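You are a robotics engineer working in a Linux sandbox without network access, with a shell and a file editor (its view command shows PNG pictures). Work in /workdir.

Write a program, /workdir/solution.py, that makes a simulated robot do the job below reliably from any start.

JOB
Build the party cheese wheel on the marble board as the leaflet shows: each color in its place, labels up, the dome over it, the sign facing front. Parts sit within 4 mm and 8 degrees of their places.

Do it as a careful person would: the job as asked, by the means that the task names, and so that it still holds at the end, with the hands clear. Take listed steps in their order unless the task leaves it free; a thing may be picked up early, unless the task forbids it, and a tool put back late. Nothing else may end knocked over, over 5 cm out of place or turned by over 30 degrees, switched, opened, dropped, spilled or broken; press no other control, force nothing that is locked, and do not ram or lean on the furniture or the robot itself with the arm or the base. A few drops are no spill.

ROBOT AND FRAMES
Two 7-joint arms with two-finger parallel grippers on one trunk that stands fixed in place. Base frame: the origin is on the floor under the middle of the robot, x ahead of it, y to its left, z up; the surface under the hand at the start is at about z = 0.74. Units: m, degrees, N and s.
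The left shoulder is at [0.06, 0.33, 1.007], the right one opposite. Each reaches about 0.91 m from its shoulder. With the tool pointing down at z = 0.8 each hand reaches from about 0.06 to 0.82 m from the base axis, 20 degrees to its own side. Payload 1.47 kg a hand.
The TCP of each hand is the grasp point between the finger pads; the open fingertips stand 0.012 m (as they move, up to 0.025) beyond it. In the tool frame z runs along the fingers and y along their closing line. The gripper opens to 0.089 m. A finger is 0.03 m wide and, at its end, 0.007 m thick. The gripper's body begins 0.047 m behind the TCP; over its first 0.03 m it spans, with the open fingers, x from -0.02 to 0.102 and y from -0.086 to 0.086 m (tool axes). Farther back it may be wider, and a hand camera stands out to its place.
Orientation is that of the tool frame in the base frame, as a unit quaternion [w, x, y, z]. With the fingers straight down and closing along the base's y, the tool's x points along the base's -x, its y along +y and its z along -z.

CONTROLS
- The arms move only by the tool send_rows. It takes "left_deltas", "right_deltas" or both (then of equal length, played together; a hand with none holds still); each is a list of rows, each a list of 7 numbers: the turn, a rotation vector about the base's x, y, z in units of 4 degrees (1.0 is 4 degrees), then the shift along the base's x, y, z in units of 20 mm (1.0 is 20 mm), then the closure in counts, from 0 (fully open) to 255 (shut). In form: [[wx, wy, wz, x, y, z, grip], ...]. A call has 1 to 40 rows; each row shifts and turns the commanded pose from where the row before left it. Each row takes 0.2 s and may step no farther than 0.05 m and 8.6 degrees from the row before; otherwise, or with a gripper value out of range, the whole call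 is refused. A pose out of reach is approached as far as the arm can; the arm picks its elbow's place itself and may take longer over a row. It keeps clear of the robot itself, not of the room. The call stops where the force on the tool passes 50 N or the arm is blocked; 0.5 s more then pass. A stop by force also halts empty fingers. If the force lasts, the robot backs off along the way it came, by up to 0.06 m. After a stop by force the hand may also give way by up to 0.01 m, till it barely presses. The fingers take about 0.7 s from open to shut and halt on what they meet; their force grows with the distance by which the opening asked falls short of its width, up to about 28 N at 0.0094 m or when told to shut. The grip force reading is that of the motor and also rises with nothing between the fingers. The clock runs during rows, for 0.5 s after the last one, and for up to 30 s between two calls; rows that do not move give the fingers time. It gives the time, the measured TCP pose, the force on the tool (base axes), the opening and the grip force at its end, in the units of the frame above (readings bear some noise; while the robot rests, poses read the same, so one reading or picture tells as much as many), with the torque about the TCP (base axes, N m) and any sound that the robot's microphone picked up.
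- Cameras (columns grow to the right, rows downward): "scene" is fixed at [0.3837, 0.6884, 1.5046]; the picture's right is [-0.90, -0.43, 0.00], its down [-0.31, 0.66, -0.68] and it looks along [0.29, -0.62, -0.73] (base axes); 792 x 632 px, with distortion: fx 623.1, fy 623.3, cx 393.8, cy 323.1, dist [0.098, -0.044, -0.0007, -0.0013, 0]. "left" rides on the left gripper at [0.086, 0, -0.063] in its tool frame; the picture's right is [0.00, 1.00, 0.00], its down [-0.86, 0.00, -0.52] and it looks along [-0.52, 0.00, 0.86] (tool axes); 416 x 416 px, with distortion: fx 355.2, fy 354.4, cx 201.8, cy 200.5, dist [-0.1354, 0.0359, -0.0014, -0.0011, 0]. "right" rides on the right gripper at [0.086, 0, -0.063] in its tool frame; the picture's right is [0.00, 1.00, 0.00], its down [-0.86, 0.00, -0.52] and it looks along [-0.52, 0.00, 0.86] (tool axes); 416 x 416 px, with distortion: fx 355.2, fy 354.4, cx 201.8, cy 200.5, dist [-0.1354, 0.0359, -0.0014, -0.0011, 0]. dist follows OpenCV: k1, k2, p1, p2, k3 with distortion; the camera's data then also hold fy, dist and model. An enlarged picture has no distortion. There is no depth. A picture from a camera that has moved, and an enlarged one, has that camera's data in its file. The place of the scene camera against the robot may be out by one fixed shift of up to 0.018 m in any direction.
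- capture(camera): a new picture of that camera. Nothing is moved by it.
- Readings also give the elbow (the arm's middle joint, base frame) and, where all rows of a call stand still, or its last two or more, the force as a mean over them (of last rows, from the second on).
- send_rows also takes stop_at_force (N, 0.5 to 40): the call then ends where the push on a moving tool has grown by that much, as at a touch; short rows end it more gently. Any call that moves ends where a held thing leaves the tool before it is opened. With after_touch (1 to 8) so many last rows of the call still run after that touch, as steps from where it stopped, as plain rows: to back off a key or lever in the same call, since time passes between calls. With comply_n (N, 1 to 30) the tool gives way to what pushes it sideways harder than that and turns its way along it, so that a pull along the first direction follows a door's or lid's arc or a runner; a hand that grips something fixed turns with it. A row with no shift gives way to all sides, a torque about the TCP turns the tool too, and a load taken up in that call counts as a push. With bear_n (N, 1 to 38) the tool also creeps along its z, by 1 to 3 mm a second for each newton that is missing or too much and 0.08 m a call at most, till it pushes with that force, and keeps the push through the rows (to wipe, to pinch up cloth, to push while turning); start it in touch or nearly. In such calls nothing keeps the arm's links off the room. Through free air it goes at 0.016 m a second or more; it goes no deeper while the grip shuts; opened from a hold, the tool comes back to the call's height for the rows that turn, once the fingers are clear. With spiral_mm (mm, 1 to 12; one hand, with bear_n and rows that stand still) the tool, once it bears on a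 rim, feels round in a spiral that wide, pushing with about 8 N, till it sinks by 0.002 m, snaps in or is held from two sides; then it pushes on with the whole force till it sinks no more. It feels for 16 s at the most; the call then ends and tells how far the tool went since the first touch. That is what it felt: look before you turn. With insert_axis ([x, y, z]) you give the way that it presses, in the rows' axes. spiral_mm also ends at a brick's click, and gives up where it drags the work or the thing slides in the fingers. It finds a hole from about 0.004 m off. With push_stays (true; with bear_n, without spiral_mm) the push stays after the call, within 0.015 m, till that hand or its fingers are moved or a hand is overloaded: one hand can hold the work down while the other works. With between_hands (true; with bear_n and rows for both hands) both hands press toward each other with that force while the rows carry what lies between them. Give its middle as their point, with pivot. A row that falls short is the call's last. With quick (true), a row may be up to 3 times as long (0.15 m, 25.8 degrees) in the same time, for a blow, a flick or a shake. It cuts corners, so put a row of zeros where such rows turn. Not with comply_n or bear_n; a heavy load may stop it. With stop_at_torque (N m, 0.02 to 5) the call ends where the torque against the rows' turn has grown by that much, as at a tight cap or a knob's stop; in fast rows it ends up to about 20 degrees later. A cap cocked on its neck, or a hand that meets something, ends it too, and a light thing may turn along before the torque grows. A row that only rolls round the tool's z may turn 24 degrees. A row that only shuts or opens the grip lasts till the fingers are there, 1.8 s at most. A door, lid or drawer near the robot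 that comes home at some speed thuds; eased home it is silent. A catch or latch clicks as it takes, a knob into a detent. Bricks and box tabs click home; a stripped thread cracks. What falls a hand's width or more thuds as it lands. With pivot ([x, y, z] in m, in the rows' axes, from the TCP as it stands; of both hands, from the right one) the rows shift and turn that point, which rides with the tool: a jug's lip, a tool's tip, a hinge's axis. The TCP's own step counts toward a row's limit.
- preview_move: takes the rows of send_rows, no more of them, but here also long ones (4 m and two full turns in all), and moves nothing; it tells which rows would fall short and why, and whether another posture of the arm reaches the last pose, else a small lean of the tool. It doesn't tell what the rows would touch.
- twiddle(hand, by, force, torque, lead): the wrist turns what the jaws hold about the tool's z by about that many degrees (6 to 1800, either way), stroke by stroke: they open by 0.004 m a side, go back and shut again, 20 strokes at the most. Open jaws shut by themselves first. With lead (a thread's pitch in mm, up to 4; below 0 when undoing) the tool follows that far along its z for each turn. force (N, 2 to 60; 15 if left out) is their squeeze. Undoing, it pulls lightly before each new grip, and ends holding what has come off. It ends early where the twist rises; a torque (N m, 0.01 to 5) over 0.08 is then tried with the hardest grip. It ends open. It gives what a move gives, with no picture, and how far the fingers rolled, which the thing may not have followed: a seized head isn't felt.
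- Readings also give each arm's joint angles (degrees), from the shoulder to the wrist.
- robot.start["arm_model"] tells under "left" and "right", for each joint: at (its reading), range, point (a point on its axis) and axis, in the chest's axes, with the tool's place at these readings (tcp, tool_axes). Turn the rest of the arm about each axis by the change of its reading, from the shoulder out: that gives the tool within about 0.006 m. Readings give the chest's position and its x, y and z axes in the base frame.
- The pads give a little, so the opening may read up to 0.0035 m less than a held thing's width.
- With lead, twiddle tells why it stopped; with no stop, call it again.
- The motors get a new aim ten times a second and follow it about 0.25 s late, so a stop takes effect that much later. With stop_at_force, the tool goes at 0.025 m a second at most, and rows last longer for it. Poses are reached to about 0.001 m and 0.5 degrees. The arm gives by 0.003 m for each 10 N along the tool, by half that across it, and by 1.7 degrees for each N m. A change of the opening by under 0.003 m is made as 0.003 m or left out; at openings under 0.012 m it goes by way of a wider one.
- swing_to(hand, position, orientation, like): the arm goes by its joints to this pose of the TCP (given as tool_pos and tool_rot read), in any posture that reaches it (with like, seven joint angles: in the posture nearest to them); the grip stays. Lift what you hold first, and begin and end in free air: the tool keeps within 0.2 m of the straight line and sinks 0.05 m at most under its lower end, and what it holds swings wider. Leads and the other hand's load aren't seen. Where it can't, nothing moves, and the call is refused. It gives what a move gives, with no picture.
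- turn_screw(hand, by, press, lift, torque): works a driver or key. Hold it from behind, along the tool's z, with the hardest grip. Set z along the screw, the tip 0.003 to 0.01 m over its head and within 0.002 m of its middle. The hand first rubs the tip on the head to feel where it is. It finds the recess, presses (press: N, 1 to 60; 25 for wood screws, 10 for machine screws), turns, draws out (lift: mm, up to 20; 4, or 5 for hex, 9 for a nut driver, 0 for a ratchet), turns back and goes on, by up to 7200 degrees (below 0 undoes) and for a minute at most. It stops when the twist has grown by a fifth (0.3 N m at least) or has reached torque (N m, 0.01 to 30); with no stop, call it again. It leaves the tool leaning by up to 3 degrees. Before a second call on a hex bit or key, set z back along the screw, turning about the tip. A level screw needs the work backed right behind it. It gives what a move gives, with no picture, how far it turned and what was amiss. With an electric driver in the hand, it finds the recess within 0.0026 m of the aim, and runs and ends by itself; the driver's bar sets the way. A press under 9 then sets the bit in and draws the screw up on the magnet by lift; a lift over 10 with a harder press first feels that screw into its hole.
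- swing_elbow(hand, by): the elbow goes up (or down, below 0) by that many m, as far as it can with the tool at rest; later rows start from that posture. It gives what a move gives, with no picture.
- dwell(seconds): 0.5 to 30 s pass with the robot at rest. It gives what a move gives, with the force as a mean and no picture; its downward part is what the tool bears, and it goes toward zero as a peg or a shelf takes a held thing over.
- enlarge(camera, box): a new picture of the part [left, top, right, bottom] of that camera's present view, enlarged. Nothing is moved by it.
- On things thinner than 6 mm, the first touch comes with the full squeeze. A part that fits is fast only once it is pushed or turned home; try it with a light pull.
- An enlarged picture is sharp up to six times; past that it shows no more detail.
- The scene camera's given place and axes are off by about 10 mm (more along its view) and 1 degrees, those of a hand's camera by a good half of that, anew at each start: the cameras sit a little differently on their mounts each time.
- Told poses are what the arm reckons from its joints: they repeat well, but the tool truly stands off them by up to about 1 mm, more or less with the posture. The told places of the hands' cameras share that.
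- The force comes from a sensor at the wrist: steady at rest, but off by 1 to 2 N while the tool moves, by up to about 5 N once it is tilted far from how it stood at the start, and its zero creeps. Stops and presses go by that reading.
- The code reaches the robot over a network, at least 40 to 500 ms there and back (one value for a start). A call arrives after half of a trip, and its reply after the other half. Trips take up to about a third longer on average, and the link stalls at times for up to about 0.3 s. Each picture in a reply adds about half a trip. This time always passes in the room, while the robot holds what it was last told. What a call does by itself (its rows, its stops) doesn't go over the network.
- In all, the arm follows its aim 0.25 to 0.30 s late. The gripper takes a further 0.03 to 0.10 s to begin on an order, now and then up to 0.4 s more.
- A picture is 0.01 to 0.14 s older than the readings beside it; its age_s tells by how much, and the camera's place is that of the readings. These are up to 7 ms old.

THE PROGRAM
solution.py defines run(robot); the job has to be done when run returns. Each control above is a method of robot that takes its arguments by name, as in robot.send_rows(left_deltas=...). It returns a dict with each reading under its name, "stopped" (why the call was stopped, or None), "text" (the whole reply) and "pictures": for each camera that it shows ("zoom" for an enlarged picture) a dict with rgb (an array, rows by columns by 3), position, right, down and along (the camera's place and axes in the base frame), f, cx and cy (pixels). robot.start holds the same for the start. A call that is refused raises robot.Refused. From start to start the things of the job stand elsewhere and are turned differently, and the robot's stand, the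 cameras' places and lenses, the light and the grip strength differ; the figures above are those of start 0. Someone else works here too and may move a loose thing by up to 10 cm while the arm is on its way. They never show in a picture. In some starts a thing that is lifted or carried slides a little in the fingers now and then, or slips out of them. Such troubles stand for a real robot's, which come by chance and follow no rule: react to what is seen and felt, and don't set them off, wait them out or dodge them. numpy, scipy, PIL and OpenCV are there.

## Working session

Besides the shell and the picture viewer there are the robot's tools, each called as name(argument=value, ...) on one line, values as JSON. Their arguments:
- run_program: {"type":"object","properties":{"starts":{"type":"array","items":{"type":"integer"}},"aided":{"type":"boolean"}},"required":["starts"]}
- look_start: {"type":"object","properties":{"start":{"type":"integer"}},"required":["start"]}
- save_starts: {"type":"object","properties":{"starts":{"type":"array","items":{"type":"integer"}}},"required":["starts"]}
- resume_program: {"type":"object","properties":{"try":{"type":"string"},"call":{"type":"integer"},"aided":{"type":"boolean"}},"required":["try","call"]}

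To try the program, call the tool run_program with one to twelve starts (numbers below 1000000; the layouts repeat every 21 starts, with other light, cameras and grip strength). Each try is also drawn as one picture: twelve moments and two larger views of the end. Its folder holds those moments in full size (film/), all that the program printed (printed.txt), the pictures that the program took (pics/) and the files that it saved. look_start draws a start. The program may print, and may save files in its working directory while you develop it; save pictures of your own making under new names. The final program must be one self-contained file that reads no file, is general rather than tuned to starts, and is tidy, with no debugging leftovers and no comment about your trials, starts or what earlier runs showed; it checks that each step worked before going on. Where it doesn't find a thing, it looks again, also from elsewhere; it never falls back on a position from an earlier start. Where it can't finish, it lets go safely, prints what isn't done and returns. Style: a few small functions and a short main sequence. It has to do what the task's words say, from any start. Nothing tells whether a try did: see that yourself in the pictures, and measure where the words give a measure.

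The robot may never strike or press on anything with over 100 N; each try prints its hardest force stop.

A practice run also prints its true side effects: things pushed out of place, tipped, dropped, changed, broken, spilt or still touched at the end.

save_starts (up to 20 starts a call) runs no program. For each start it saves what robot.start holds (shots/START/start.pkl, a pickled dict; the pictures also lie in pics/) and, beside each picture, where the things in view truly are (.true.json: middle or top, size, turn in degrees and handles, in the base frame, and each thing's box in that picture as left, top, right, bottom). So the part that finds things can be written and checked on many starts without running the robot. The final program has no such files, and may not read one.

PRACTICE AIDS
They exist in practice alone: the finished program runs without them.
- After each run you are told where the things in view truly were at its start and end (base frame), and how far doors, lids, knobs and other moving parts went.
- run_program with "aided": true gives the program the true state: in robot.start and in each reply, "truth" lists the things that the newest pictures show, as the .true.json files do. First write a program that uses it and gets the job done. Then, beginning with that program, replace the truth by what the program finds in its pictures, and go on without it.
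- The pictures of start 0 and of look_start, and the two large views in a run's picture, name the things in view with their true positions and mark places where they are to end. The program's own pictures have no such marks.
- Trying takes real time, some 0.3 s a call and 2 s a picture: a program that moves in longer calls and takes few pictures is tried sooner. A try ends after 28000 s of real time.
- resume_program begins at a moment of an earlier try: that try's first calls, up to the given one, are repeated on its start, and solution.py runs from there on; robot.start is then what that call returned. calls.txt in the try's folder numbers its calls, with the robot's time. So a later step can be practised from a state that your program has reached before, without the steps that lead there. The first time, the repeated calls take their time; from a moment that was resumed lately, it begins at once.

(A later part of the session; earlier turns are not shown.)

```bash
cd /workdir && cat src/5_*.py src/6_*.py
```

```text
# ---------------------------------------------------------------- finding things

# The cheeses in the leaflet's order: the pocket's angle from the socket, and the top's colour against the label's.
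CHEESES = {"swiss": (45, (0.79, 0.62, 0.12)), "pepper": (0, (0.03, 0.03, 0.03)), "cheddar": (-45, (0.74, 0.25, 0.03)),
           "sage": (-90, (0.14, 0.27, 0.11)), "brie": (-135, (0.72, 0.72, 0.73)), "edam": (180, (0.55, 0.01, 0.02)),
           "smoked": (135, (0.25, 0.11, 0.06)), "wine": (90, (0.12, 0.04, 0.13))}
PARTS = {**dict.fromkeys(CHEESES, WEDGE), "jar": JAR, "dome": DOME, "post": POST, "sign": SIGN}
LOOKOUTS = [(0.74, 0.34), (0.44, 0.32), (0.44, 0), (0.74, 0), (0.74, -0.32), (0.44, -0.3),
            (0.6, -0.46), (0.84, -0.45), (0.58, -0.16), (0.58, 0.17), (0.6, 0.5), (0.84, 0.47)]
CALIBRATION_VIEWS = [dict(distance=0.31, slants=(32, 40, 24), bearing=55), dict(distance=0.34, rolls=[-90]), dict(distance=0.28, rolls=[0]),
                     dict(distance=0.34, rolls=[90]), dict(distance=0.31, slants=(32, 40, 24), bearing=-55)]
JAR_LABEL = 134
LABEL = box(np.linspace(0.0075, 0.016, 7), np.linspace(-0.014, 0.014, 15), [0.044])
FLIP = frame((0, 0, 0.044), (180, 0, 0))


def lying(shape, down):
    """The pose in which a shape rests on the table with this direction of its own pointing down."""
    axis = np.cross(down, -UP) if abs(down[2]) < 1 else np.array([1.0, 0, 0])
    pose = frame(turn=unit(axis) * np.degrees(np.arccos(-unit(np.array(down, float))[2])))
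    return moved(pose, UP * (TABLE - apply(pose, shape.corners)[:, 2].min()))


RESTS = {shape: [lying(shape, down) for down in downs] for shape, downs in {
    WEDGE: [(0, 0, -1), (-0.383, 0.924, 0), (-0.383, -0.924, 0), (1, 0, 0), (-1, 0, 0)],
    JAR: [(0, 0, -1), (0, 0, 1), (1, 0, 0)], DOME: [(0, 0, -1)], BLOCK: [(0, 0, -1)],
    POST: [(0, 0, -1), (1, 0, 0), (0, 0.997, -0.08)], SIGN: [(1, 0, 0), (-1, 0, 0)]}.items()}


def find_board(bench, arm):
    for x, y in ((0.62, -0.04), (0.55, 0.1), (0.55, -0.2), (0.45, 0)):
        view = bench.overlook(arm, x, y)
        for pixel, _ in itertools.islice(blobs(view), 4):
            poses = spun(BOARD, level(z=TABLE), view.ground(pixel[None], TABLE + 0.02)[0], 36)
            score, pose = search(view, BOARD, poses, 0.045, ANY_WAY)
            if score > 0.55:
                bench.forget(bench.get("board"))
                bench.things.append(Thing("board", BOARD, level(*pose[:2, 3], TABLE, heading(pose))))
                return
    raise GiveUp("the board was not found")


def find_leaflet(bench, arm):
    """The leaflet stands behind the board."""
    behind = [bench.get("board").pose @ level(0.215, 0, 0, yaw) for yaw in range(-12, 13, 3)]
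    for distance in (0.55, 0.62, 0.48):
        if bench.face(arm, apply(behind[4], LEAFLET.middle * [0.6, 0, 0.6]), distance, slants=range(32, 60, 8)):
            score, pose = search(arm.picture(), LEAFLET, behind, 0.06)
            note("leaflet", score, pose)
            if score > 0.5:
                bench.things.append(Thing("leaflet", LEAFLET, pose))
                return
    raise GiveUp("the leaflet was not found")


def calibrate(bench, arm):
    """Find how the camera sits on the hand, from views of the board from several sides; tell whether they agree."""
    board, marks, sightings = bench.get("board"), BOARD.skin[::5], []
    for how in CALIBRATION_VIEWS:
        if bench.face(arm, board.middle, **how):
            view = arm.picture(board.middle, 0.18)
            score, pose = search(view, BOARD, [board.pose], 0.027, ANY_WAY)
            if score > 0.55:
                sightings.append((view.told, apply(inv(view.pose) @ fit([view], BOARD, pose, ANY_WAY, 0.002), marks)))

    def misfit(values):
        mount, place, slips = frame(values[:3], values[3:6]), level(*values[6:8], TABLE, values[8]), values[9:].reshape(-1, 6)
        pairs = [(apply(inv(told @ frame(slip[:3] * 0.0004, slip[3:] * 0.05) @ mount) @ place, marks), seen)
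                 for (told, seen), slip in zip(sightings, slips)]
        angles = np.array([a[:, :2] / a[:, 2:] - b[:, :2] / b[:, 2:] for a, b in pairs])
        return np.r_[angles.ravel() / 0.002, values[:3] / 0.008, values[3:6] / 0.5, values[9:]]

    if len(sightings) < 4:
        return False
    guess = np.r_[np.zeros(6), board.pose[:2, 3], heading(board.pose), np.zeros(6 * len(sightings))]
    result = least_squares(misfit, guess, x_scale="jac")
    note("mount", arm.hand, len(sightings), result.x[:9], result.fun.std(), result.x[9:].std())
    if result.fun.std() > 0.8:
        return False
    arm.mount, board.pose = frame(result.x[:3], result.x[3:6]), level(*result.x[6:8], TABLE, result.x[8])
    return True


def get_ready(bench):
    """Find the board and the leaflet, and calibrate both cameras."""
    for arm in bench.arms:
        bench.park(arm)
    find_board(bench, bench.arms[1])
    for arm in bench.arms[::-1]:
        if not calibrate(bench, arm):
            find_board(bench, arm)
            if not calibrate(bench, arm):
                raise GiveUp(f"the {arm.hand} camera could not be calibrated")
    find_leaflet(bench, bench.arms[0])


def note_tint(view, wedge):
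    """Keep the colour of a wedge's top, in linear light and against the white of its label."""
    top = box(np.linspace(-0.02, 0.003, 10), np.linspace(-1, 1, 9), [0.044])
    top[:, 1] *= 0.0157 + 0.41 * top[:, 0]
    top, label = colours(view, wedge.pose, top), colours(view, wedge.pose, LABEL)
    if len(top) > 50 and len(label) > 60 and unit(view.eye - wedge.middle) @ wedge.pose[:3, 2] > 0.4:
        wedge.tints.append((top[np.argsort(top.sum(1))[6:22]].mean(0) / label[np.argsort(-label.sum(1))[:25]].mean(0)) ** 2.2)


def turn_wedge_by_its_label(view, wedge):
    """A wedge has the same outline either way up; its top is the side with writing on it."""
    label = colours(view, wedge.pose, LABEL).sum(1)
    note("label", len(label), np.percentile(label, [8, 90]) if len(label) else 0)
    if len(label) > 60 and unit(view.eye - wedge.middle) @ wedge.pose[:3, 2] > 0.2:
        if np.percentile(label, 8) > 0.85 * np.percentile(label, 90):
            wedge.pose = wedge.pose @ FLIP


def name_wedges(bench):
    """Give each cheese's name to the wedge whose colour suits it best. A sheen adds white to a colour."""
    wedges = [thing for thing in bench.things if thing.shape is WEDGE]
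    misfits = np.full((len(wedges), len(CHEESES)), 0.15)
    for misfit, wedge in zip(misfits, wedges):
        wedge.name = "wedge"
        if wedge.tints:
            excess = min(wedge.tints, key=sum) - np.array([colour for _, colour in CHEESES.values()])
            sheen = excess.mean(1).clip(0)
            misfit[:] = norm(excess - sheen[:, None], axis=1) + 0.15 * sheen
    for row, column in zip(*linear_sum_assignment(misfits)):
        if misfits[row, column] < misfits[row].min() + 0.1:
            wedges[row].name = list(CHEESES)[column]


def turn_sign_by_its_writing(view, sign):
    """Make the sign's x point away from its written side."""
    sight = unit(view.eye - sign.middle) @ sign.pose[:3, 0]
    face = colours(view, sign.pose, box([0.0015 * np.sign(sight)], np.linspace(-0.028, 0.028, 30), np.linspace(0.015, 0.052, 20)))
    if abs(sight) > 0.2 and len(face) > 300:
        ink = (face[:, 0] < 0.7 * np.percentile(face[:, 0], 75)).mean()
        note("ink", sight, ink)
        if (ink > 0.05) != (sight < 0):
            sign.pose = sign.pose @ level(yaw=180)


def turn_jar_by_its_label(bench, jar):
    """Look at the jar from three sides, and make its x point to the middle of its label."""
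    arm, angles = bench.nearest_arm(jar.middle), np.arange(0, 360, 2)
    outward = flat(np.column_stack([np.cos(np.radians(angles)), np.sin(np.radians(angles))]), 0)
    white, weight = np.zeros(len(angles)), np.zeros(len(angles))
    for bearing in (-60, 0, 60):
        if bench.face(arm, jar.middle, 0.28, bearing=bearing, slants=(32, 40, 24, 48)):
            view = locate(bench, arm, jar)
            band = apply(level(*jar.pose[:3, 3]), 0.0222 * outward + np.linspace(0.029, 0.043, 8)[:, None, None] * UP)
            facing = (unit((view.eye - band[0]) * [1, 1, 0]) * outward).sum(1)
            seen = (facing > 0.3) * view.sees(band[0]) * view.sees(band[-1]) * facing
            shade = np.percentile(view.at(view.rgb, view.project(band))[..., 1], 80, axis=0)
            white += seen * shade / np.median(colours(view, jar.pose, arc(0.012, 0.064))[:, 1])
            weight += seen
            note("jarband", bearing, (shade * (seen > 0))[::3].round().astype(int).tolist(), np.median(colours(view, jar.pose, arc(0.012, 0.064)), axis=0))
    white = np.where(weight > 0, white / np.maximum(weight, 1e-9), np.nan)
    votes = np.nan_to_num(np.clip(white - np.nanmean(np.nanpercentile(white, [10, 90])), -0.2, 0.2))
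    match = np.clip(JAR_LABEL / 2 - np.abs(wrap(angles[:, None] - angles)), -4, 4) @ votes
    jar.pose = level(*jar.pose[:3, 3], angles[match.argmax()])
    note("jar label", jar.pose)


def lacking(bench):
    names = {thing.name for thing in bench.things}
    return [name for name in PARTS if name not in names]


def is_known(bench, view, pixel):
    """Whether the pixel shows the fingers or a known thing."""
    point = view.ground(pixel[None], TABLE + 0.001)
    fingers, tool = view.screens[0]
    bodies = [(fingers.opaque, tool)] + [(thing.shape.bulk, thing.pose) for thing in bench.things]
    return any(hidden(apply(inv(pose), point), apply(inv(pose), view.eye), solids, 0.004)[0] for solids, pose in bodies)


def identify(view, point, fallen):
    """The shape that best explains what a picture shows in line with a point: score, shape and pose."""
    pixel, found = view.project(point)[None], []
    for shape, rests in RESTS.items():
        for rest in rests if fallen else rests[:shape is not SIGN]:
            count = 1 if shape in (JAR, DOME) and abs(rest[2, 2]) > 0.9 else 24
            poses = spun(shape, rest, view.ground(pixel, apply(rest, shape.middle)[2])[0], count)
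            score, pose = search(view, shape, poses, min(0.012 + 0.4 * shape.radius, 0.045), on_table=True)
            found.append((score, shape, pose))
    return max(found, key=lambda candidate: candidate[0])


def take_in(bench, view, shape, pose):
    """Add a thing that has been found, in place of an older sighting of it."""
    name = {WEDGE: "wedge", BLOCK: "block"}.get(shape) or next(name for name in PARTS if PARTS[name] is shape)
    thing = Thing(name, shape, pose)
    bench.forget(bench.get(name) if shape is not WEDGE else None)
    bench.things.append(thing)
    if shape is WEDGE:
        turn_wedge_by_its_label(view, thing)
        note_tint(view, thing)
    elif shape is SIGN:
        turn_sign_by_its_writing(view, thing)
    elif shape is BLOCK and not bench.get("sign"):
        score, pose = search(bench.screened(view), SIGN, [pose @ SIGN_IN_BLOCK], 0.008, NEARLY)
        note("sign in block", score)
        if score > 0.45:
            take_in(bench, view, SIGN, pose)


def scan(bench, x, y, fallen):
    """Look down on a place, and closer at whatever is new there."""
    arm = bench.nearest_arm((x, y))
    view = bench.overlook(arm, x, y)
    for pixel, thickness in itertools.islice(blobs(view), 80):
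        if thickness > 0.008 and (np.abs(pixel - view.size / 2) < 0.45 * view.size).all() and not is_known(bench, view, pixel):
            point = view.ground(pixel[None], TABLE + 0.03)[0]
            if identify(view, point, fallen)[0] > 0.4:
                close = bench.screened(arm.picture(point, 0.075 + 0.3 * thickness))
                score, shape, pose = identify(close, point, fallen)
                note("identified", point, thickness, score, shape, pose)
                if score > 0.6:
                    take_in(bench, close, shape, pose)
    for thing in bench.things:
        if thing.shape is WEDGE and rate(bench.screened(view, thing), WEDGE, thing.pose)[0] > 0.5:
            note_tint(view, thing)
    name_wedges(bench)


def survey(bench):
    """Look over the whole table, and from further places for what is still lacking."""
    for count, (x, y) in enumerate(LOOKOUTS):
        if count < 6 or lacking(bench):
            scan(bench, x, y + bench.get("board").pose[1, 3], fallen=False)


def look_for(bench, name, near):
    """Look for a lost part, however it may lie, beginning near a point."""
    places = [(x, y + bench.get("board").pose[1, 3]) for x, y in LOOKOUTS]
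    for x, y in [near[:2], *sorted(places, key=lambda place: norm(place - near[:2]))]:
        scan(bench, x, y, fallen=True)
        if bench.get(name):
            return
    raise GiveUp(f"the {name} was not found")


def locate(bench, arm, thing, slack=ON_TABLE):
    """Measure a thing anew in a picture from where the hand is, and return that picture."""
    view = bench.screened(arm.picture(thing.middle, thing.shape.radius + 0.02), thing)
    poses = [thing.pose @ level(yaw=yaw) for yaw in ((0,) if thing.shape in (JAR, DOME) else (0, -12, 12))]
    score, pose = search(view, thing.shape, poses, 0.012, slack)
    note("locate", thing, score, pose)
    if score < 0.45:
        bench.forget(thing, bench.get("block") if thing.shape is SIGN else None)
        raise Trouble("it is no longer where it was")
    if thing.shape in (JAR, DOME) and thing.upright:
        pose = pose @ level(yaw=heading(thing.pose) - heading(pose))
    thing.pose = pose
    return view


# ---------------------------------------------------------------- choosing a grip

SPARE = 0.012
HOVER = 0.055


def pinches(shape, headings, width, heights, centre=(0, 0), asides=(0,), leans=range(-180, 180, 15), cost=0.0):
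    """Grips on a line of contact that runs up a shape: the tool's pose in its frame, the width and a cost."""
    tip, hand = fingertip(width), Gripper.at(width + SPARE).shape
    contact = box(centre[:1], centre[1:], np.linspace(*heights, 40))
    anchors = np.linspace(heights[0] + 0.004, heights[1] - 0.004, round(np.ptp(heights) / 0.008) + 1)
    for lean, z, aside in itertools.product(leans, anchors, asides):
        tilted = DOWN @ frame(turn=(0, lean, 0)) @ level(aside, 0, 0.006 - tip)
        poses = [level(*centre, z, yaw) @ tilted for yaw in headings]
        x, _, along = apply(inv(poses[0]), contact).T
        covered = np.ptp(heights) * ((np.abs(x) < 0.0135) & (along < tip - 0.001) & (along > tip - 0.035)).mean()
        if covered > 0.007 and hand.distance(poses[0], shape.skin).min() > 0.003:
            yield from ((pose, width, cost + 0.6 * max(0.02 / covered - 1, 0) + 0.2 * (aside / 0.009) ** 2) for pose in poses)


@functools.cache
def grips_for(shape):
    if shape is WEDGE:
        grips = [*pinches(WEDGE, (90, -90), 0.052, (0.002, 0.042), asides=(0, -0.0045, 0.0045, -0.009, 0.009))]
        for side in (1, -1):
            grips += pinches(WEDGE, (22.5 * side, 180 + 22.5 * side), 0.053, (0.002, 0.042), (0.0105, -0.0043 * side),
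                             leans=range(-45, 46, 15), cost=1.0)
    elif shape is JAR:
        grips = pinches(JAR, range(0, 360, 15), 0.044, (0.002, 0.0625))
    elif shape is DOME:
        grips = pinches(DOME, range(0, 360, 15), 0.03, (0.092, 0.107), leans=range(-30, 46, 15))
    elif shape is POST:
        grips = [*pinches(POST, (0, 180), 0.032, (0.1, 0.1155)), *pinches(POST, (90, -90), 0.012, (0.085, 0.1155), cost=1.0)]
    else:
        grips = [*pinches(SIGN, (0, 180), 0.07, (0.025, 0.058)), *pinches(SIGN, (90, -90), 0.003, (0.03, 0.058), cost=2.0)]
    return tuple(np.array(column) for column in zip(*grips))


def reach_costs(bench, shape, pose):
    """What each grip on a shape at this pose costs each arm, heeding the table but no other thing."""
    grips, widths, costs = grips_for(shape)
    tools = pose @ grips
    lowest = tools[:, 2, 3].copy()
    for width in np.unique(widths):
        lowest[widths == width] += (tools[widths == width, 2, :3] @ Gripper.at(width).shape.corners.T).min(1)
    lean = np.degrees(np.arcsin(tools[:, 2, 0].clip(-1, 1)))
    costs = np.where(lowest > TABLE + 0.0005, costs / 2 + ((lean - 15) / 40) ** 2, np.inf)
    return np.concatenate([costs + np.maximum(strain(arm.hand, tools), strain(arm.hand, moved(tools, HOVER * UP)))
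                           for arm in bench.arms])


def hand_room(bench, thing, tool, width):
    """The least room round the hand as it grips or lets go of a thing at a tool pose, and as it comes or leaves."""
    room = np.inf
    for height, opening in ((0, width), (0, width + SPARE), (0.02, width + SPARE), (HOVER, width + SPARE)):
        if room > 0.0006:
            room = min(room, bench.clearance(moved(tool, height * UP), opening, thing))
    return room


def early_release(bench, thing, tool, width):
    """How far above a tool pose the fingers have to stop, so as not to touch the neighbours."""
    if hand_room(bench, thing, moved(tool, 0.007 * UP), width) <= 0.0006:
        return np.inf
    return next(height for height in np.linspace(0, 0.007, 8) if hand_room(bench, thing, moved(tool, height * UP), width) > 0.0006)


def crowding(bench, thing, tool, width, seating=False):
    """The cost of other things being near to the hand at a tool pose. A wedge may be left to slide the last bit into its pocket."""
    room = hand_room(bench, thing, tool, width)
    if room > 0.0006:
        return max(0.0, 1 - room / 0.008) ** 2
    return 1 + (early_release(bench, thing, tool, width) / 0.004) ** 2 if seating and thing.shape is WEDGE else np.inf


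def free_spots(bench, thing):
    """Places on the table with room to put a thing down: near to it, between the arms and before each."""
    spots = box(np.arange(0.4, 0.75, 0.02), np.arange(-0.4, 0.41, 0.02), [TABLE + 0.02])
    room = np.min([np.minimum(other.shape.distance(other.pose, spots), other.shape.distance(other.pose, spots - 0.015 * UP))
                   for other in bench.things if other is not thing], axis=0)
    worth = np.minimum(room - thing.shape.radius, 0.04) * 6
    return [spots[np.argmax(worth - norm(spots[:, :2] - near, axis=1))] for near in (thing.middle[:2], (0.45, 0), (0.5, 0.22), (0.5, -0.22))]


def stopovers(bench, thing, rests):
    poses = [pose for spot in free_spots(bench, thing) for rest in rests for pose in spun(thing.shape, rest, spot, 12)]
    if thing.shape is SIGN and bench.get("block"):
        poses += [bench.get("block").pose @ SIGN_IN_BLOCK @ level(yaw=yaw) for yaw in (0, 180)]
    return poses


def cheapest(costs, goals):
    """The cheapest chain of moves from pose 0 to one of the goals, as (from, to, column), and its cost."""
    ahead = np.where(np.isin(np.arange(len(costs)), goals), 0.0, np.inf)
    moves = {}
    for _ in range(3 if len(costs) > len(goals) + 1 else 1):
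        arrivals = costs + ahead[:, None]
        totals = costs + arrivals.min(0) + 4
        for start in np.flatnonzero(totals.min(1) < ahead):
            column = totals[start].argmin()
            ahead[start], moves[start] = totals[start, column], (start, arrivals[:, column].argmin(), column)
    chain = [moves[0]] if 0 in moves else []
    while chain and chain[-1][1] in moves:
        chain.append(moves[chain[-1][1]])
    return chain, ahead[0]


def plan(bench, thing, goals):
    """The first move toward one of the goals, by way of the table if need be: arm, grip, width and where to."""
    grips, widths, _ = grips_for(thing.shape)
    stops = stopovers(bench, thing, RESTS[thing.shape][:1 if thing.upright else 5])
    for poses, limit in (([thing.pose, *goals], 10), ([thing.pose, *goals, *stops], np.inf)):
        costs, checked = np.array([reach_costs(bench, thing.shape, pose) for pose in poses]), set()
        while True:
            chain, total = cheapest(costs, range(1, len(goals) + 1))
            if not total < limit:
                break
            unchecked = {(at, column % len(grips)) for *ends, column in chain for at in ends} - checked
            if not unchecked:
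                arm, index = divmod(chain[0][2], len(grips))
                note("plan", thing, bench.arms[arm].hand, len(chain), total, len(checked), widths[index], thing.pose @ grips[index], poses[chain[0][1]])
                return bench.arms[arm], grips[index], widths[index], poses[chain[0][1]]
            for at, index in unchecked:
                costs[at, index::len(grips)] += crowding(bench, thing, poses[at] @ grips[index], widths[index], 0 < at <= len(goals))
            checked |= unchecked
    raise Trouble("no grip takes it there")
```

```bash
cd /workdir && cat src/7_*.py; cat dev/build.sh; ls dev; cat dev/harness.py 2>/dev/null; cat dev/t_sim.py; cat dev/t_plan.py
```

```text
# ---------------------------------------------------------------- handling

# How deep each part goes into its seat, and where to feel for the seat when the part stands on its rim.
SINK = {WEDGE: 0.012, JAR: 0.008, DOME: 0.012, POST: 0.022, SIGN: 0.012}
NUDGES = 0.0007 * np.array([(0, 0, 0), (0, 0, 0), (1, 0, 0), (-1, 0, 0), (0, 1, 0), (0, -1, 0), (2, 0, 0), (-2, 0, 0)])


def seats(bench, name):
    """The poses in which a part is in its place."""
    board = bench.get("board").pose
    if name in CHEESES:
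        return [board @ level(yaw=CHEESES[name][0]) @ level(WEDGE_RADIUS, 0, 0.02)]
    if name == "jar":
        return [board @ level(z=0.02, yaw=180)]
    if name == "dome":
        return [board @ level(z=0.02, yaw=yaw) for yaw in range(0, 360, 15)]
    if name == "post":
        return [board @ level(SOCKET, 0, 0.024, yaw) for yaw in (0, 180)]
    post = bench.get("post").pose
    return [post @ SIGN_IN_POST @ level(yaw=0 if post[:3, 0] @ board[:3, 0] > 0 else 180)]


def in_place(bench, name):
    thing = bench.get(name)
    if not thing or name == "sign" and not in_place(bench, "post"):
        return False
    return any(distance < 0.0035 and angle < 7.6 for distance, angle in (gap(thing.pose, seat) for seat in seats(bench, name)))


def check_identity(bench, view, thing):
    """Make sure that a wedge is the cheese it was taken for, and that the sign faces the way it seemed to."""
    name, pose = thing.name, thing.pose
    if thing.shape is WEDGE:
        note_tint(view, thing)
        name_wedges(bench)
    elif thing.shape is SIGN:
        turn_sign_by_its_writing(view, thing)
    if thing.name != name or thing.pose is not pose:
        raise Trouble("it looks different from near by")


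def pick(bench, arm, thing, grip, width):
    """Look at a thing from above it and again with the fingers round it, then grip and lift it."""
    arm.set_opening(width + SPARE)
    bench.go(arm, moved(thing.pose @ grip, HOVER * UP))
    check_identity(bench, locate(bench, arm, thing), thing)
    top = moved(thing.pose @ grip, HOVER * UP)
    try:
        if not (arm.shift_to(top) and arm.lower(HOVER)):
            raise Trouble("the fingers met something")
        locate(bench, arm, thing)
        if gap(arm.pose, thing.pose @ grip)[0] > 0.005:
            raise Trouble("it is not between the fingers")
        arm.aim(thing.pose @ grip, apply(inv(grip), thing.shape.middle))
        arm.set_opening(0)
        note("gripped", thing, arm.opening, width)
        if not -0.004 < arm.opening - width < 0.003:
            raise Trouble("the grip did not take")
    except Trouble:
        arm.set_opening(width + SPARE)
        arm.shift_to(top)
        raise
    arm.load, arm.grip, arm.width = thing, grip, arm.opening
    arm.rise(0.03)


def measure_load(bench, arm, base):
    """Measure, in one picture, how the load sits in the fingers and where its seat's base is."""
    thing, tool = arm.load, arm.pose
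    expected = tool @ inv(arm.grip)
    view = bench.screened(arm.picture(apply(expected, thing.shape.middle * 0.5), 0.035 + thing.shape.radius), thing)
    pose = fit([view], thing.shape, expected, IN_HAND, 0.003, tool)
    score = rate(view, thing.shape, pose)[0]
    if score < 0.55:
        pads = tool @ level(z=0.015)
        slid = [moved(pads @ frame(turn=(0, angle, 0)) @ inv(pads) @ expected, -drop * UP)
                for angle in range(-30, 31, 5) for drop in (0, 0.005, 0.01)]
        score, pose = max((score, pose), search(view, thing.shape, slid, 0.005, IN_HAND, axes=tool), key=lambda found: found[0])
    note("in hand", thing, score, (inv(tool) @ pose - inv(arm.grip))[:3, 3] * 1000, turn_between(inv(arm.grip), inv(tool) @ pose))
    if score < 0.4:
        raise Trouble("it is not seen in the fingers")
    thing.pose, arm.grip = pose, inv(pose) @ tool
    if base:
        measure_base(bench, view, base)


def measure_base(bench, view, base):
    slack = (0.003, 0.003, 0.0002, 1, 1, 2) if base.shape is POST else (0.003, 0.003, 0.0002, 0.01, 0.01, 1)
    score, pose = search(bench.screened(view, base), base.shape, [base.pose], 0.004, slack)
    note("base", base, score, pose)
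    if score < 0.35:
        raise Trouble(f"the {base.name} is not where it was")
    base.pose = pose if base.shape is POST else level(*pose[:2, 3], TABLE, heading(pose))


def support(bench, thing, pose):
    """What a thing at this pose stands in, if not on the table."""
    under = pose[None, :3, 3] - 0.005 * UP
    return next((other for other in bench.things if other is not thing and other.shape.distance(other.pose, under)[0] < 0), None)


def lower_into(arm, goal, sink, early):
    """Lower the load till it touches, or to where it has to be let go early; tell whether it is in."""
    def height():
        return (arm.pose @ inv(arm.grip) - goal)[2, 3]

    foot = inv(arm.grip)[:3, 3]
    arm.aim(moved(goal @ arm.grip, height() * UP), foot)
    if arm.lower(height() - sink - 0.004):
        arm.aim(moved(goal @ arm.grip, (sink + 0.004) * UP), foot)
        arm.lower(height() - (early or -0.004))
    if not arm.holds:
        raise Trouble("it slipped from the fingers")
    note("lowered", arm.load, height() * 1000, early, np.array(arm.state[arm.hand + "_contact_force"]))
    return height() < max(0.004, early + 0.0015)


def let_go(arm, pose):
    thing, arm.load, arm.grip = arm.load, None, None
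    thing.pose = pose
    arm.set_opening(arm.opening + SPARE)
    arm.rise(HOVER)


def put(bench, arm, goal):
    """Carry the load over its goal, look, and set it down; try again while it stands on a rim."""
    thing = arm.load
    base = support(bench, thing, goal)
    sink = SINK[thing.shape] if base else 0.0
    # The dark post is seen better beside its dark socket than over it.
    aside = goal[:3, 1] * np.sign(goal[1, 1]) * (0.036 if arm.hand == "left" else -0.036) * bool(base and thing.shape is POST)
    for nudge in NUDGES:
        over = next(pose for pose in (moved(goal @ arm.grip, height * UP) for height in np.arange(0.02, 0.3, 0.005))
                    if bench.is_clear(arm, pose))
        bench.go(arm, moved(over, aside))
        offset = inv(base.pose) @ goal if base else None
        measure_load(bench, arm, base)
        goal = base.pose @ offset if base else goal
        early = min(early_release(bench, thing, goal @ arm.grip, arm.width), 0.007) if base and thing.shape is WEDGE else 0
        if lower_into(arm, moved(goal, goal[:3, :3] @ nudge), sink, early):
            let_go(arm, goal)
            locate(bench, arm, thing, SEATED if base else ON_TABLE)
            return
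        arm.rise(0.015)
    raise Trouble("it does not go in")


def put_aside(bench, arm):
    """Set the load down on the nearest free place that the grip allows."""
    thing = arm.load
    poses = np.array(stopovers(bench, thing, RESTS[thing.shape][:1]))
    costs = strain(arm.hand, poses @ arm.grip) + [5 * gap(arm.pose, pose @ arm.grip)[0] + gap(arm.pose, pose @ arm.grip)[1] / 90 for pose in poses]
    for index in np.argsort(costs):
        if costs[index] + crowding(bench, thing, poses[index] @ arm.grip, arm.width) < np.inf:
            bench.go(arm, moved(poses[index] @ arm.grip, 0.03 * UP))
            break
    arm.lower(arm.pose[2, 3] - TABLE)
    let_go(arm, arm.pose @ inv(arm.grip))
    bench.forget(thing)


def free_hands(bench):
    """After trouble: set down what is still held, and forget the place of what was lost."""
    for arm in bench.arms:
        if arm.load:
            arm.rest(3)
        if arm.holds:
            arm.shift_to(moved(arm.pose, 0.03 * UP))
            put_aside(bench, arm)
        elif arm.load:
            arm.load.pose = arm.pose @ inv(arm.grip)
            bench.forget(arm.load)
            arm.load = arm.grip = None
            arm.rise(HOVER)
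            arm.set_opening(OPEN)


def move_on(bench, thing):
    """Make one move toward a part's place. What has fallen over is first stood up on the table."""
    if thing.shape is JAR and thing.upright:
        turn_jar_by_its_label(bench, thing)
    goals = seats(bench, thing.name) if thing.upright or thing.shape is SIGN else stopovers(bench, thing, RESTS[thing.shape][:1])
    arm, grip, width, goal = plan(bench, thing, goals)
    pick(bench, arm, thing, grip, width)
    put(bench, arm, goal)


def review(bench):
    """Look at the board again, and forget whatever is no longer seen where it was put."""
    board, arm = bench.get("board"), bench.nearest_arm(bench.get("board").middle)
    seated = [bench.get(name) for name in PARTS if in_place(bench, name)]
    if bench.face(arm, board.middle + 0.04 * UP, 0.3, slants=range(8, 60, 8)):
        measure_base(bench, arm.picture(board.middle, 0.18), board)
        for thing in seated:
            with contextlib.suppress(Trouble):
                locate(bench, arm, thing, SEATED)


def build_in(bench, name):
    """Bring a part to its place, looking for it and starting over as often as is needed."""
    for _ in range(8):
        try:
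            free_hands(bench)
            if not bench.get(name):
                look_for(bench, name, bench.last_seen.get(name, bench.get("board").middle))
            if not in_place(bench, name):
                move_on(bench, bench.get(name))
            if in_place(bench, name):
                return
        except Trouble as trouble:
            print(f"{name}: {trouble}")
    raise GiveUp(f"the {name} could not be placed")


def build(bench, names):
    """Place these parts in their order, till a last look finds them all in place."""
    for _ in range(3):
        for name in names:
            build_in(bench, name)
        review(bench)
        if all(in_place(bench, name) for name in names):
            return
    raise GiveUp("the parts do not stay in place")


def run(robot):
    bench = Bench(robot)
    try:
        get_ready(bench)
        survey(bench)
        build(bench, [*CHEESES, "jar"])
        build(bench, ["dome", "post", "sign"])
    except (Trouble, GiveUp) as trouble:
        print(f"Stopped: {trouble}.")
    with contextlib.suppress(Trouble):
        free_hands(bench)
    for arm in bench.arms:
        with contextlib.suppress(Trouble):
            bench.park(arm)
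    undone = [name for name in PARTS if not in_place(bench, name)]
    print("Not in place: " + ", ".join(undone) if undone else "The party wheel is built.")
#!/bin/bash
# usage: build.sh [extra files]; "final" builds without harness
cd /workdir
if [ "$1" = final ]; then cat src/[0-9]*.py | grep -v '^ *note(' > solution.py; else cat src/[0-9]*.py dev/notes.py "$@" dev/harness.py > solution.py; fi
cat src/[0-9]*.py dev/notes.py > dev/sol.py
python3 -c "import ast;ast.parse(open('solution.py').read())"
ba.py
ba2.py
ba_mounts.pkl
ba_mounts2.pkl
ba_runs.txt
base.py
build.sh
cal1.py
cal2.py
cal3.npy
cal3b.npy
dims.py
e1.py
e2.py
e3.py
e4.py
ed.py
geo.py
harness.py
logs.py
m1.png
m2.png
m3.png
mont.py
notes.py
o1.py
o2.py
o3.py
o4.py
o5.py
o6.py
o7.py
o8.py
o9.py
ortho0.py
sol.py
src_013
t_cal.py
t_fk.py
t_last.py
t_plan.py
t_q.py
t_sim.py
t_st.py
t_survey.py
v1.py
v2.py


# ================================================================ DEV HARNESS
import pickle as _pickle, time as _time, traceback as _tb, builtins as _bi, sys as _sys
_LOG = []
_TAG = ['']
_SHORT = []
def print(*a):
    t = ' '.join(str(x) for x in a)
    note('PRINT', t); _SHORT.append(t[:90])
_View_init = View.__init__
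def _view_init(self, picture, mount, screens):
    _View_init(self, picture, mount, screens)
    self.picture = picture
View.__init__ = _view_init
_Bench_init = Bench.__init__
def _bench_init(self, robot):
    global _B
    _Bench_init(self, robot); _B = self
Bench.__init__ = _bench_init
_Arm_picture = Arm.picture
def _picture(self, target=None, radius=0.0):
    view = _Arm_picture(self, target, radius)
    f = _sys._getframe(1); callers = []
    while f and len(callers) < 3: callers.append(f.f_code.co_name); f = f.f_back
    pic = dict(view.picture); pic['rgb'] = cv2.imencode('.png', pic['rgb'])[1]
    _LOG.append(dict(hand=self.hand, tag=_TAG[0], caller='<'.join(callers), pic=pic, mount=self.mount.copy(), tool=self.pose, opening=self.opening,
                     target=None if target is None else np.array(target), radius=radius, truth=_R.last_truth, call=_R.calls,
                     things=[(t.name, _NAMES.get(t.shape, 'LEAFLET'), t.pose.copy()) for t in _B.things],
                     load=self.load.name if self.load else None, grip=self.grip))
    return view
Arm.picture = _picture
class _Robot:
    def __init__(self, robot):
        self._r = robot; self.start = robot.start; self.Refused = robot.Refused; self.calls = 0; self.last_truth = robot.start.get('truth'); self.states = []; self.seen = {t['name']: t for t in robot.start.get('truth') or []}
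    def __getattr__(self, name):
        f = getattr(self._r, name)
        def call(**k):
            self.calls += 1
            try:
                r = f(**k)
            except self.Refused as e:
                note('REFUSED', name, str(e)[:300]); raise
            if r.get('truth') is not None:
                self.last_truth = r['truth']
                for t in r['truth']:
                    o = self.seen.get(t['name'])
                    held = any(a.load and (a.load.name in t['name'] or a.load.name == 'wedge') for a in _B.arms) and not (t['name'] == 'sign post' and any(a.load and a.load.name == 'sign' for a in _B.arms))
                    if o and not held and (norm(np.subtract(o['centre'], t['centre'])) > 0.0018 or abs(wrap(o['yaw'] - t['yaw'])) > 2.5):
                        note('   truth', t['name'][:8], o['centre'], o['yaw'], '->', t['centre'], t['yaw'], 'tilt', t['tilt'])
                    if not o or norm(np.subtract(o['centre'], t['centre'])) > 0.0018 or abs(wrap(o['yaw'] - t['yaw'])) > 2.5: self.seen[t['name']] = t
            if name != 'enlarge': self.states.append((self.calls, name, k, {a: b for a, b in r.items() if a not in ('pictures', 'text', 'truth')}))
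            if r.get('stopped') and 'as much as was asked' not in r['stopped']: note('STOPPED', name, r['stopped'][:300])
            for l in r.get('text', '').split('\n'):
                if 'sound' in l or 'heard' in l: note('SOUND', l[:200])
            return r
        return call
_run = run
def run(robot):
    global _R
    _R = _Robot(robot)
    t = _time.process_time()
    try:
        _run(_R)
    except Exception:
        note(_tb.format_exc()); _SHORT.append('CRASH ' + _tb.format_exc()[-300:])
    finally:
        _pickle.dump(_LOG, open('log.pkl', 'wb'))
        _pickle.dump(_R.states, open('states.pkl', 'wb'))
        note('calls', _R.calls, 'pictures', len(_LOG), 'cpu', round(_time.process_time() - t))
        open('notes.txt', 'w').write('\n'.join(_NOTES) + '\n')
        _bi.print(' | '.join(_SHORT[-8:]))
# kinematic dry run with a fake robot
from t_plan import *
class Fake:
    class Refused(Exception): pass
    def __init__(s,st): s.start=dict(st); s.start['stopped']=None; s.st=s.start; s.log=[]
    def set(s,h,pose,q):
        s.st=dict(s.st); x,y,z,w=Rotation.from_matrix(pose[:3,:3]).as_quat()
        s.st[h+'_tool_pos']=pose[:3,3]; s.st[h+'_tool_rot']=[w,x,y,z]; s.st[h+'_joint angles']=q; return s.st
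    def swing_to(s,hand,position,orientation,like):
        a=s.b.arms[hand=='right']; w,x,y,z=orientation; P=frame(position,Rotation.from_quat([x,y,z,w]).as_rotvec(degrees=True))
        e=gap(a.linkage(np.array(like))[0],P); r=a.model['range']
        s.log.append((s.tag,e[0]*1000,e[1],np.min([np.array(like)-r[:,0],r[:,1]-np.array(like)]),like))
        return s.set(hand,P,like)
    def send_rows(s,**k):
        h='left' if 'left_deltas' in k else 'right'; a=s.b.arms[h=='right']; rows=np.array(k[h+'_deltas']); P=a.pose
        Q=frame(P[:3,3]+rows[:,3:6].sum(0)*.02,rows[:,:3].sum(0)*4)@moved(P,-P[:3,3])
        q=list(a.postures([P,*line(h,P,Q)]))[-1]
        s.st=dict(s.st); s.st[h+'_width']=OPEN*(1-rows[-1,6]/255)
        return s.set(h,Q,q)
def fake_bench(s):
    r=Fake(pickle.load(open(f'/workdir/shots/{s}/start.pkl','rb'))); R.start=r.start
    b=bench_for(s); b.arms=[Arm(r,'left'),Arm(r,'right')]; r.b=b; return r,b
def carry(b,arm,th,grip,w,goal):
    arm.set_opening(w+SPARE); b.go(arm,moved(th.pose@grip,HOVER*UP)); arm.lower(HOVER); arm.set_opening(w); arm.load,arm.grip,arm.width=th,grip,w; arm.rise(.03)
    over=next(p for p in (moved(goal@grip,h*UP) for h in np.arange(.02,.3,.005)) if b.is_clear(arm,p)); b.go(arm,over); arm.shift_to(goal@grip); let_go(arm,goal)
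if __name__=='__main__':
  np.set_printoptions(suppress=True,precision=0,linewidth=170)
  for s in eval(sys.argv[1]):
    try: r,b=fake_bench(s)
    except AttributeError: continue
    t0=time.time(); out=[]; r.tag='park'
    for a in b.arms: b.park(a)
    for a in b.arms[::-1]:
        r.tag='cal'; out.append(''.join('x' if b.face(a,b.get('board').middle,**how) else '-' for how in CALIBRATION_VIEWS))
    r.tag='leaf'; out.append(b.face(a,apply(b.get('board').pose@level(.215),LEAFLET.middle*[.6,0,.6]),.55,slants=range(32,60,8)))
    Arm.picture=lambda *a:None
    r.tag='scan'
    for x,y in LOOKOUTS[:6]: b.overlook(b.nearest_arm((x,y+b.get('board').pose[1,3])),x,y+b.get('board').pose[1,3])
    n0=len(r.log)
    for n in PARTS:
        th=b.get(n); r.tag=n
        if not th: continue
        if n=='jar': out.append(''.join('x' if b.face(b.nearest_arm(th.middle),th.middle,.28,bearing=be,slants=(32,40,24,48)) else '-' for be in(-60,0,60)))
        for k in range(4):
            try: arm,grip,w,goal=plan(b,th,seats(b,n))
            except Trouble: out.append(n+':FAIL'); th.pose=seats(b,n)[0]; break
            carry(b,arm,th,grip,w,goal)
            if in_place(b,n): break
            out.append(n+'>')
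    Q=np.array([l[4] for l in r.log]); 
    print(s,*out,'swings',n0,len(r.log)-n0,'max q3,q5',np.abs(Q[:,[2,4]]).max(0),'min q6',Q[:,5].min().round(),'cpu',round(time.time()-t0),[(l[0],round(l[1],1),round(l[2],1),round(l[3])) for l in r.log if l[1]>.5 or l[2]>.3 or l[3]<2][:5],flush=True)
from logs import *
import sol,json,sys,time
sol.QUIET=True
class R: start={}
def truth(s):
    T={}
    for f in glob.glob(f'/workdir/shots/{s%21}/pics/*true*'):
        for t in json.load(open(f))['things']: T[t['name']]=t
    return T
def bench_for(s):
    b=Bench(R)
    for n,t in truth(s).items():
        r=true_pose(t)
        if r:
            name=n.split()[0] if r[0] is WEDGE else {JAR:'jar',DOME:'dome',POST:'post',SIGN:'sign',BOARD:'board'}[r[0]]
            p=r[1]
            if name!='sign': p[2,3]=TABLE
            b.things.append(Thing(name,r[0],p))
    if b.get('sign'): b.things.append(Thing('block',BLOCK,b.get('sign').pose@inv(SIGN_IN_BLOCK)))
    b.things.append(Thing('leaflet',LEAFLET,b.get('board').pose@level(.198,-.065,0,1)))
    return b
if __name__=='__main__':
  for s in eval(sys.argv[1]):
    b=bench_for(s); out=[]; t0=time.time()
    for n in PARTS:
        th=b.get(n)
        if not th: out.append(n+':missing'); continue
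        for k in range(4):
            t=time.time()
            try: arm,grip,w,goal=plan(b,th,seats(b,n))
            except Trouble: out.append(n+':FAIL'); th.pose=seats(b,n)[0]; break
            l=sol._NOTES[-1].split(); tool=goal@grip
            e=early_release(b,th,tool,w)
            th.pose=goal
            ok=in_place(b,n)
            if float(l[4])>6.5 or not ok or e or time.time()-t>3 or n in('post','sign','dome'): out.append(f"{n}:{arm.hand[0]}{float(l[4]):.1f}/w{w*1000:.0f}/l{np.degrees(np.arcsin(tool[2,0])):.0f}"+(f"/e{e*1000:.0f}" if e else '')+('' if ok else '>')+(f'({time.time()-t:.0f}s)' if time.time()-t>3 else ''))
            if ok: break
    print(s,*out,flush=True)
```

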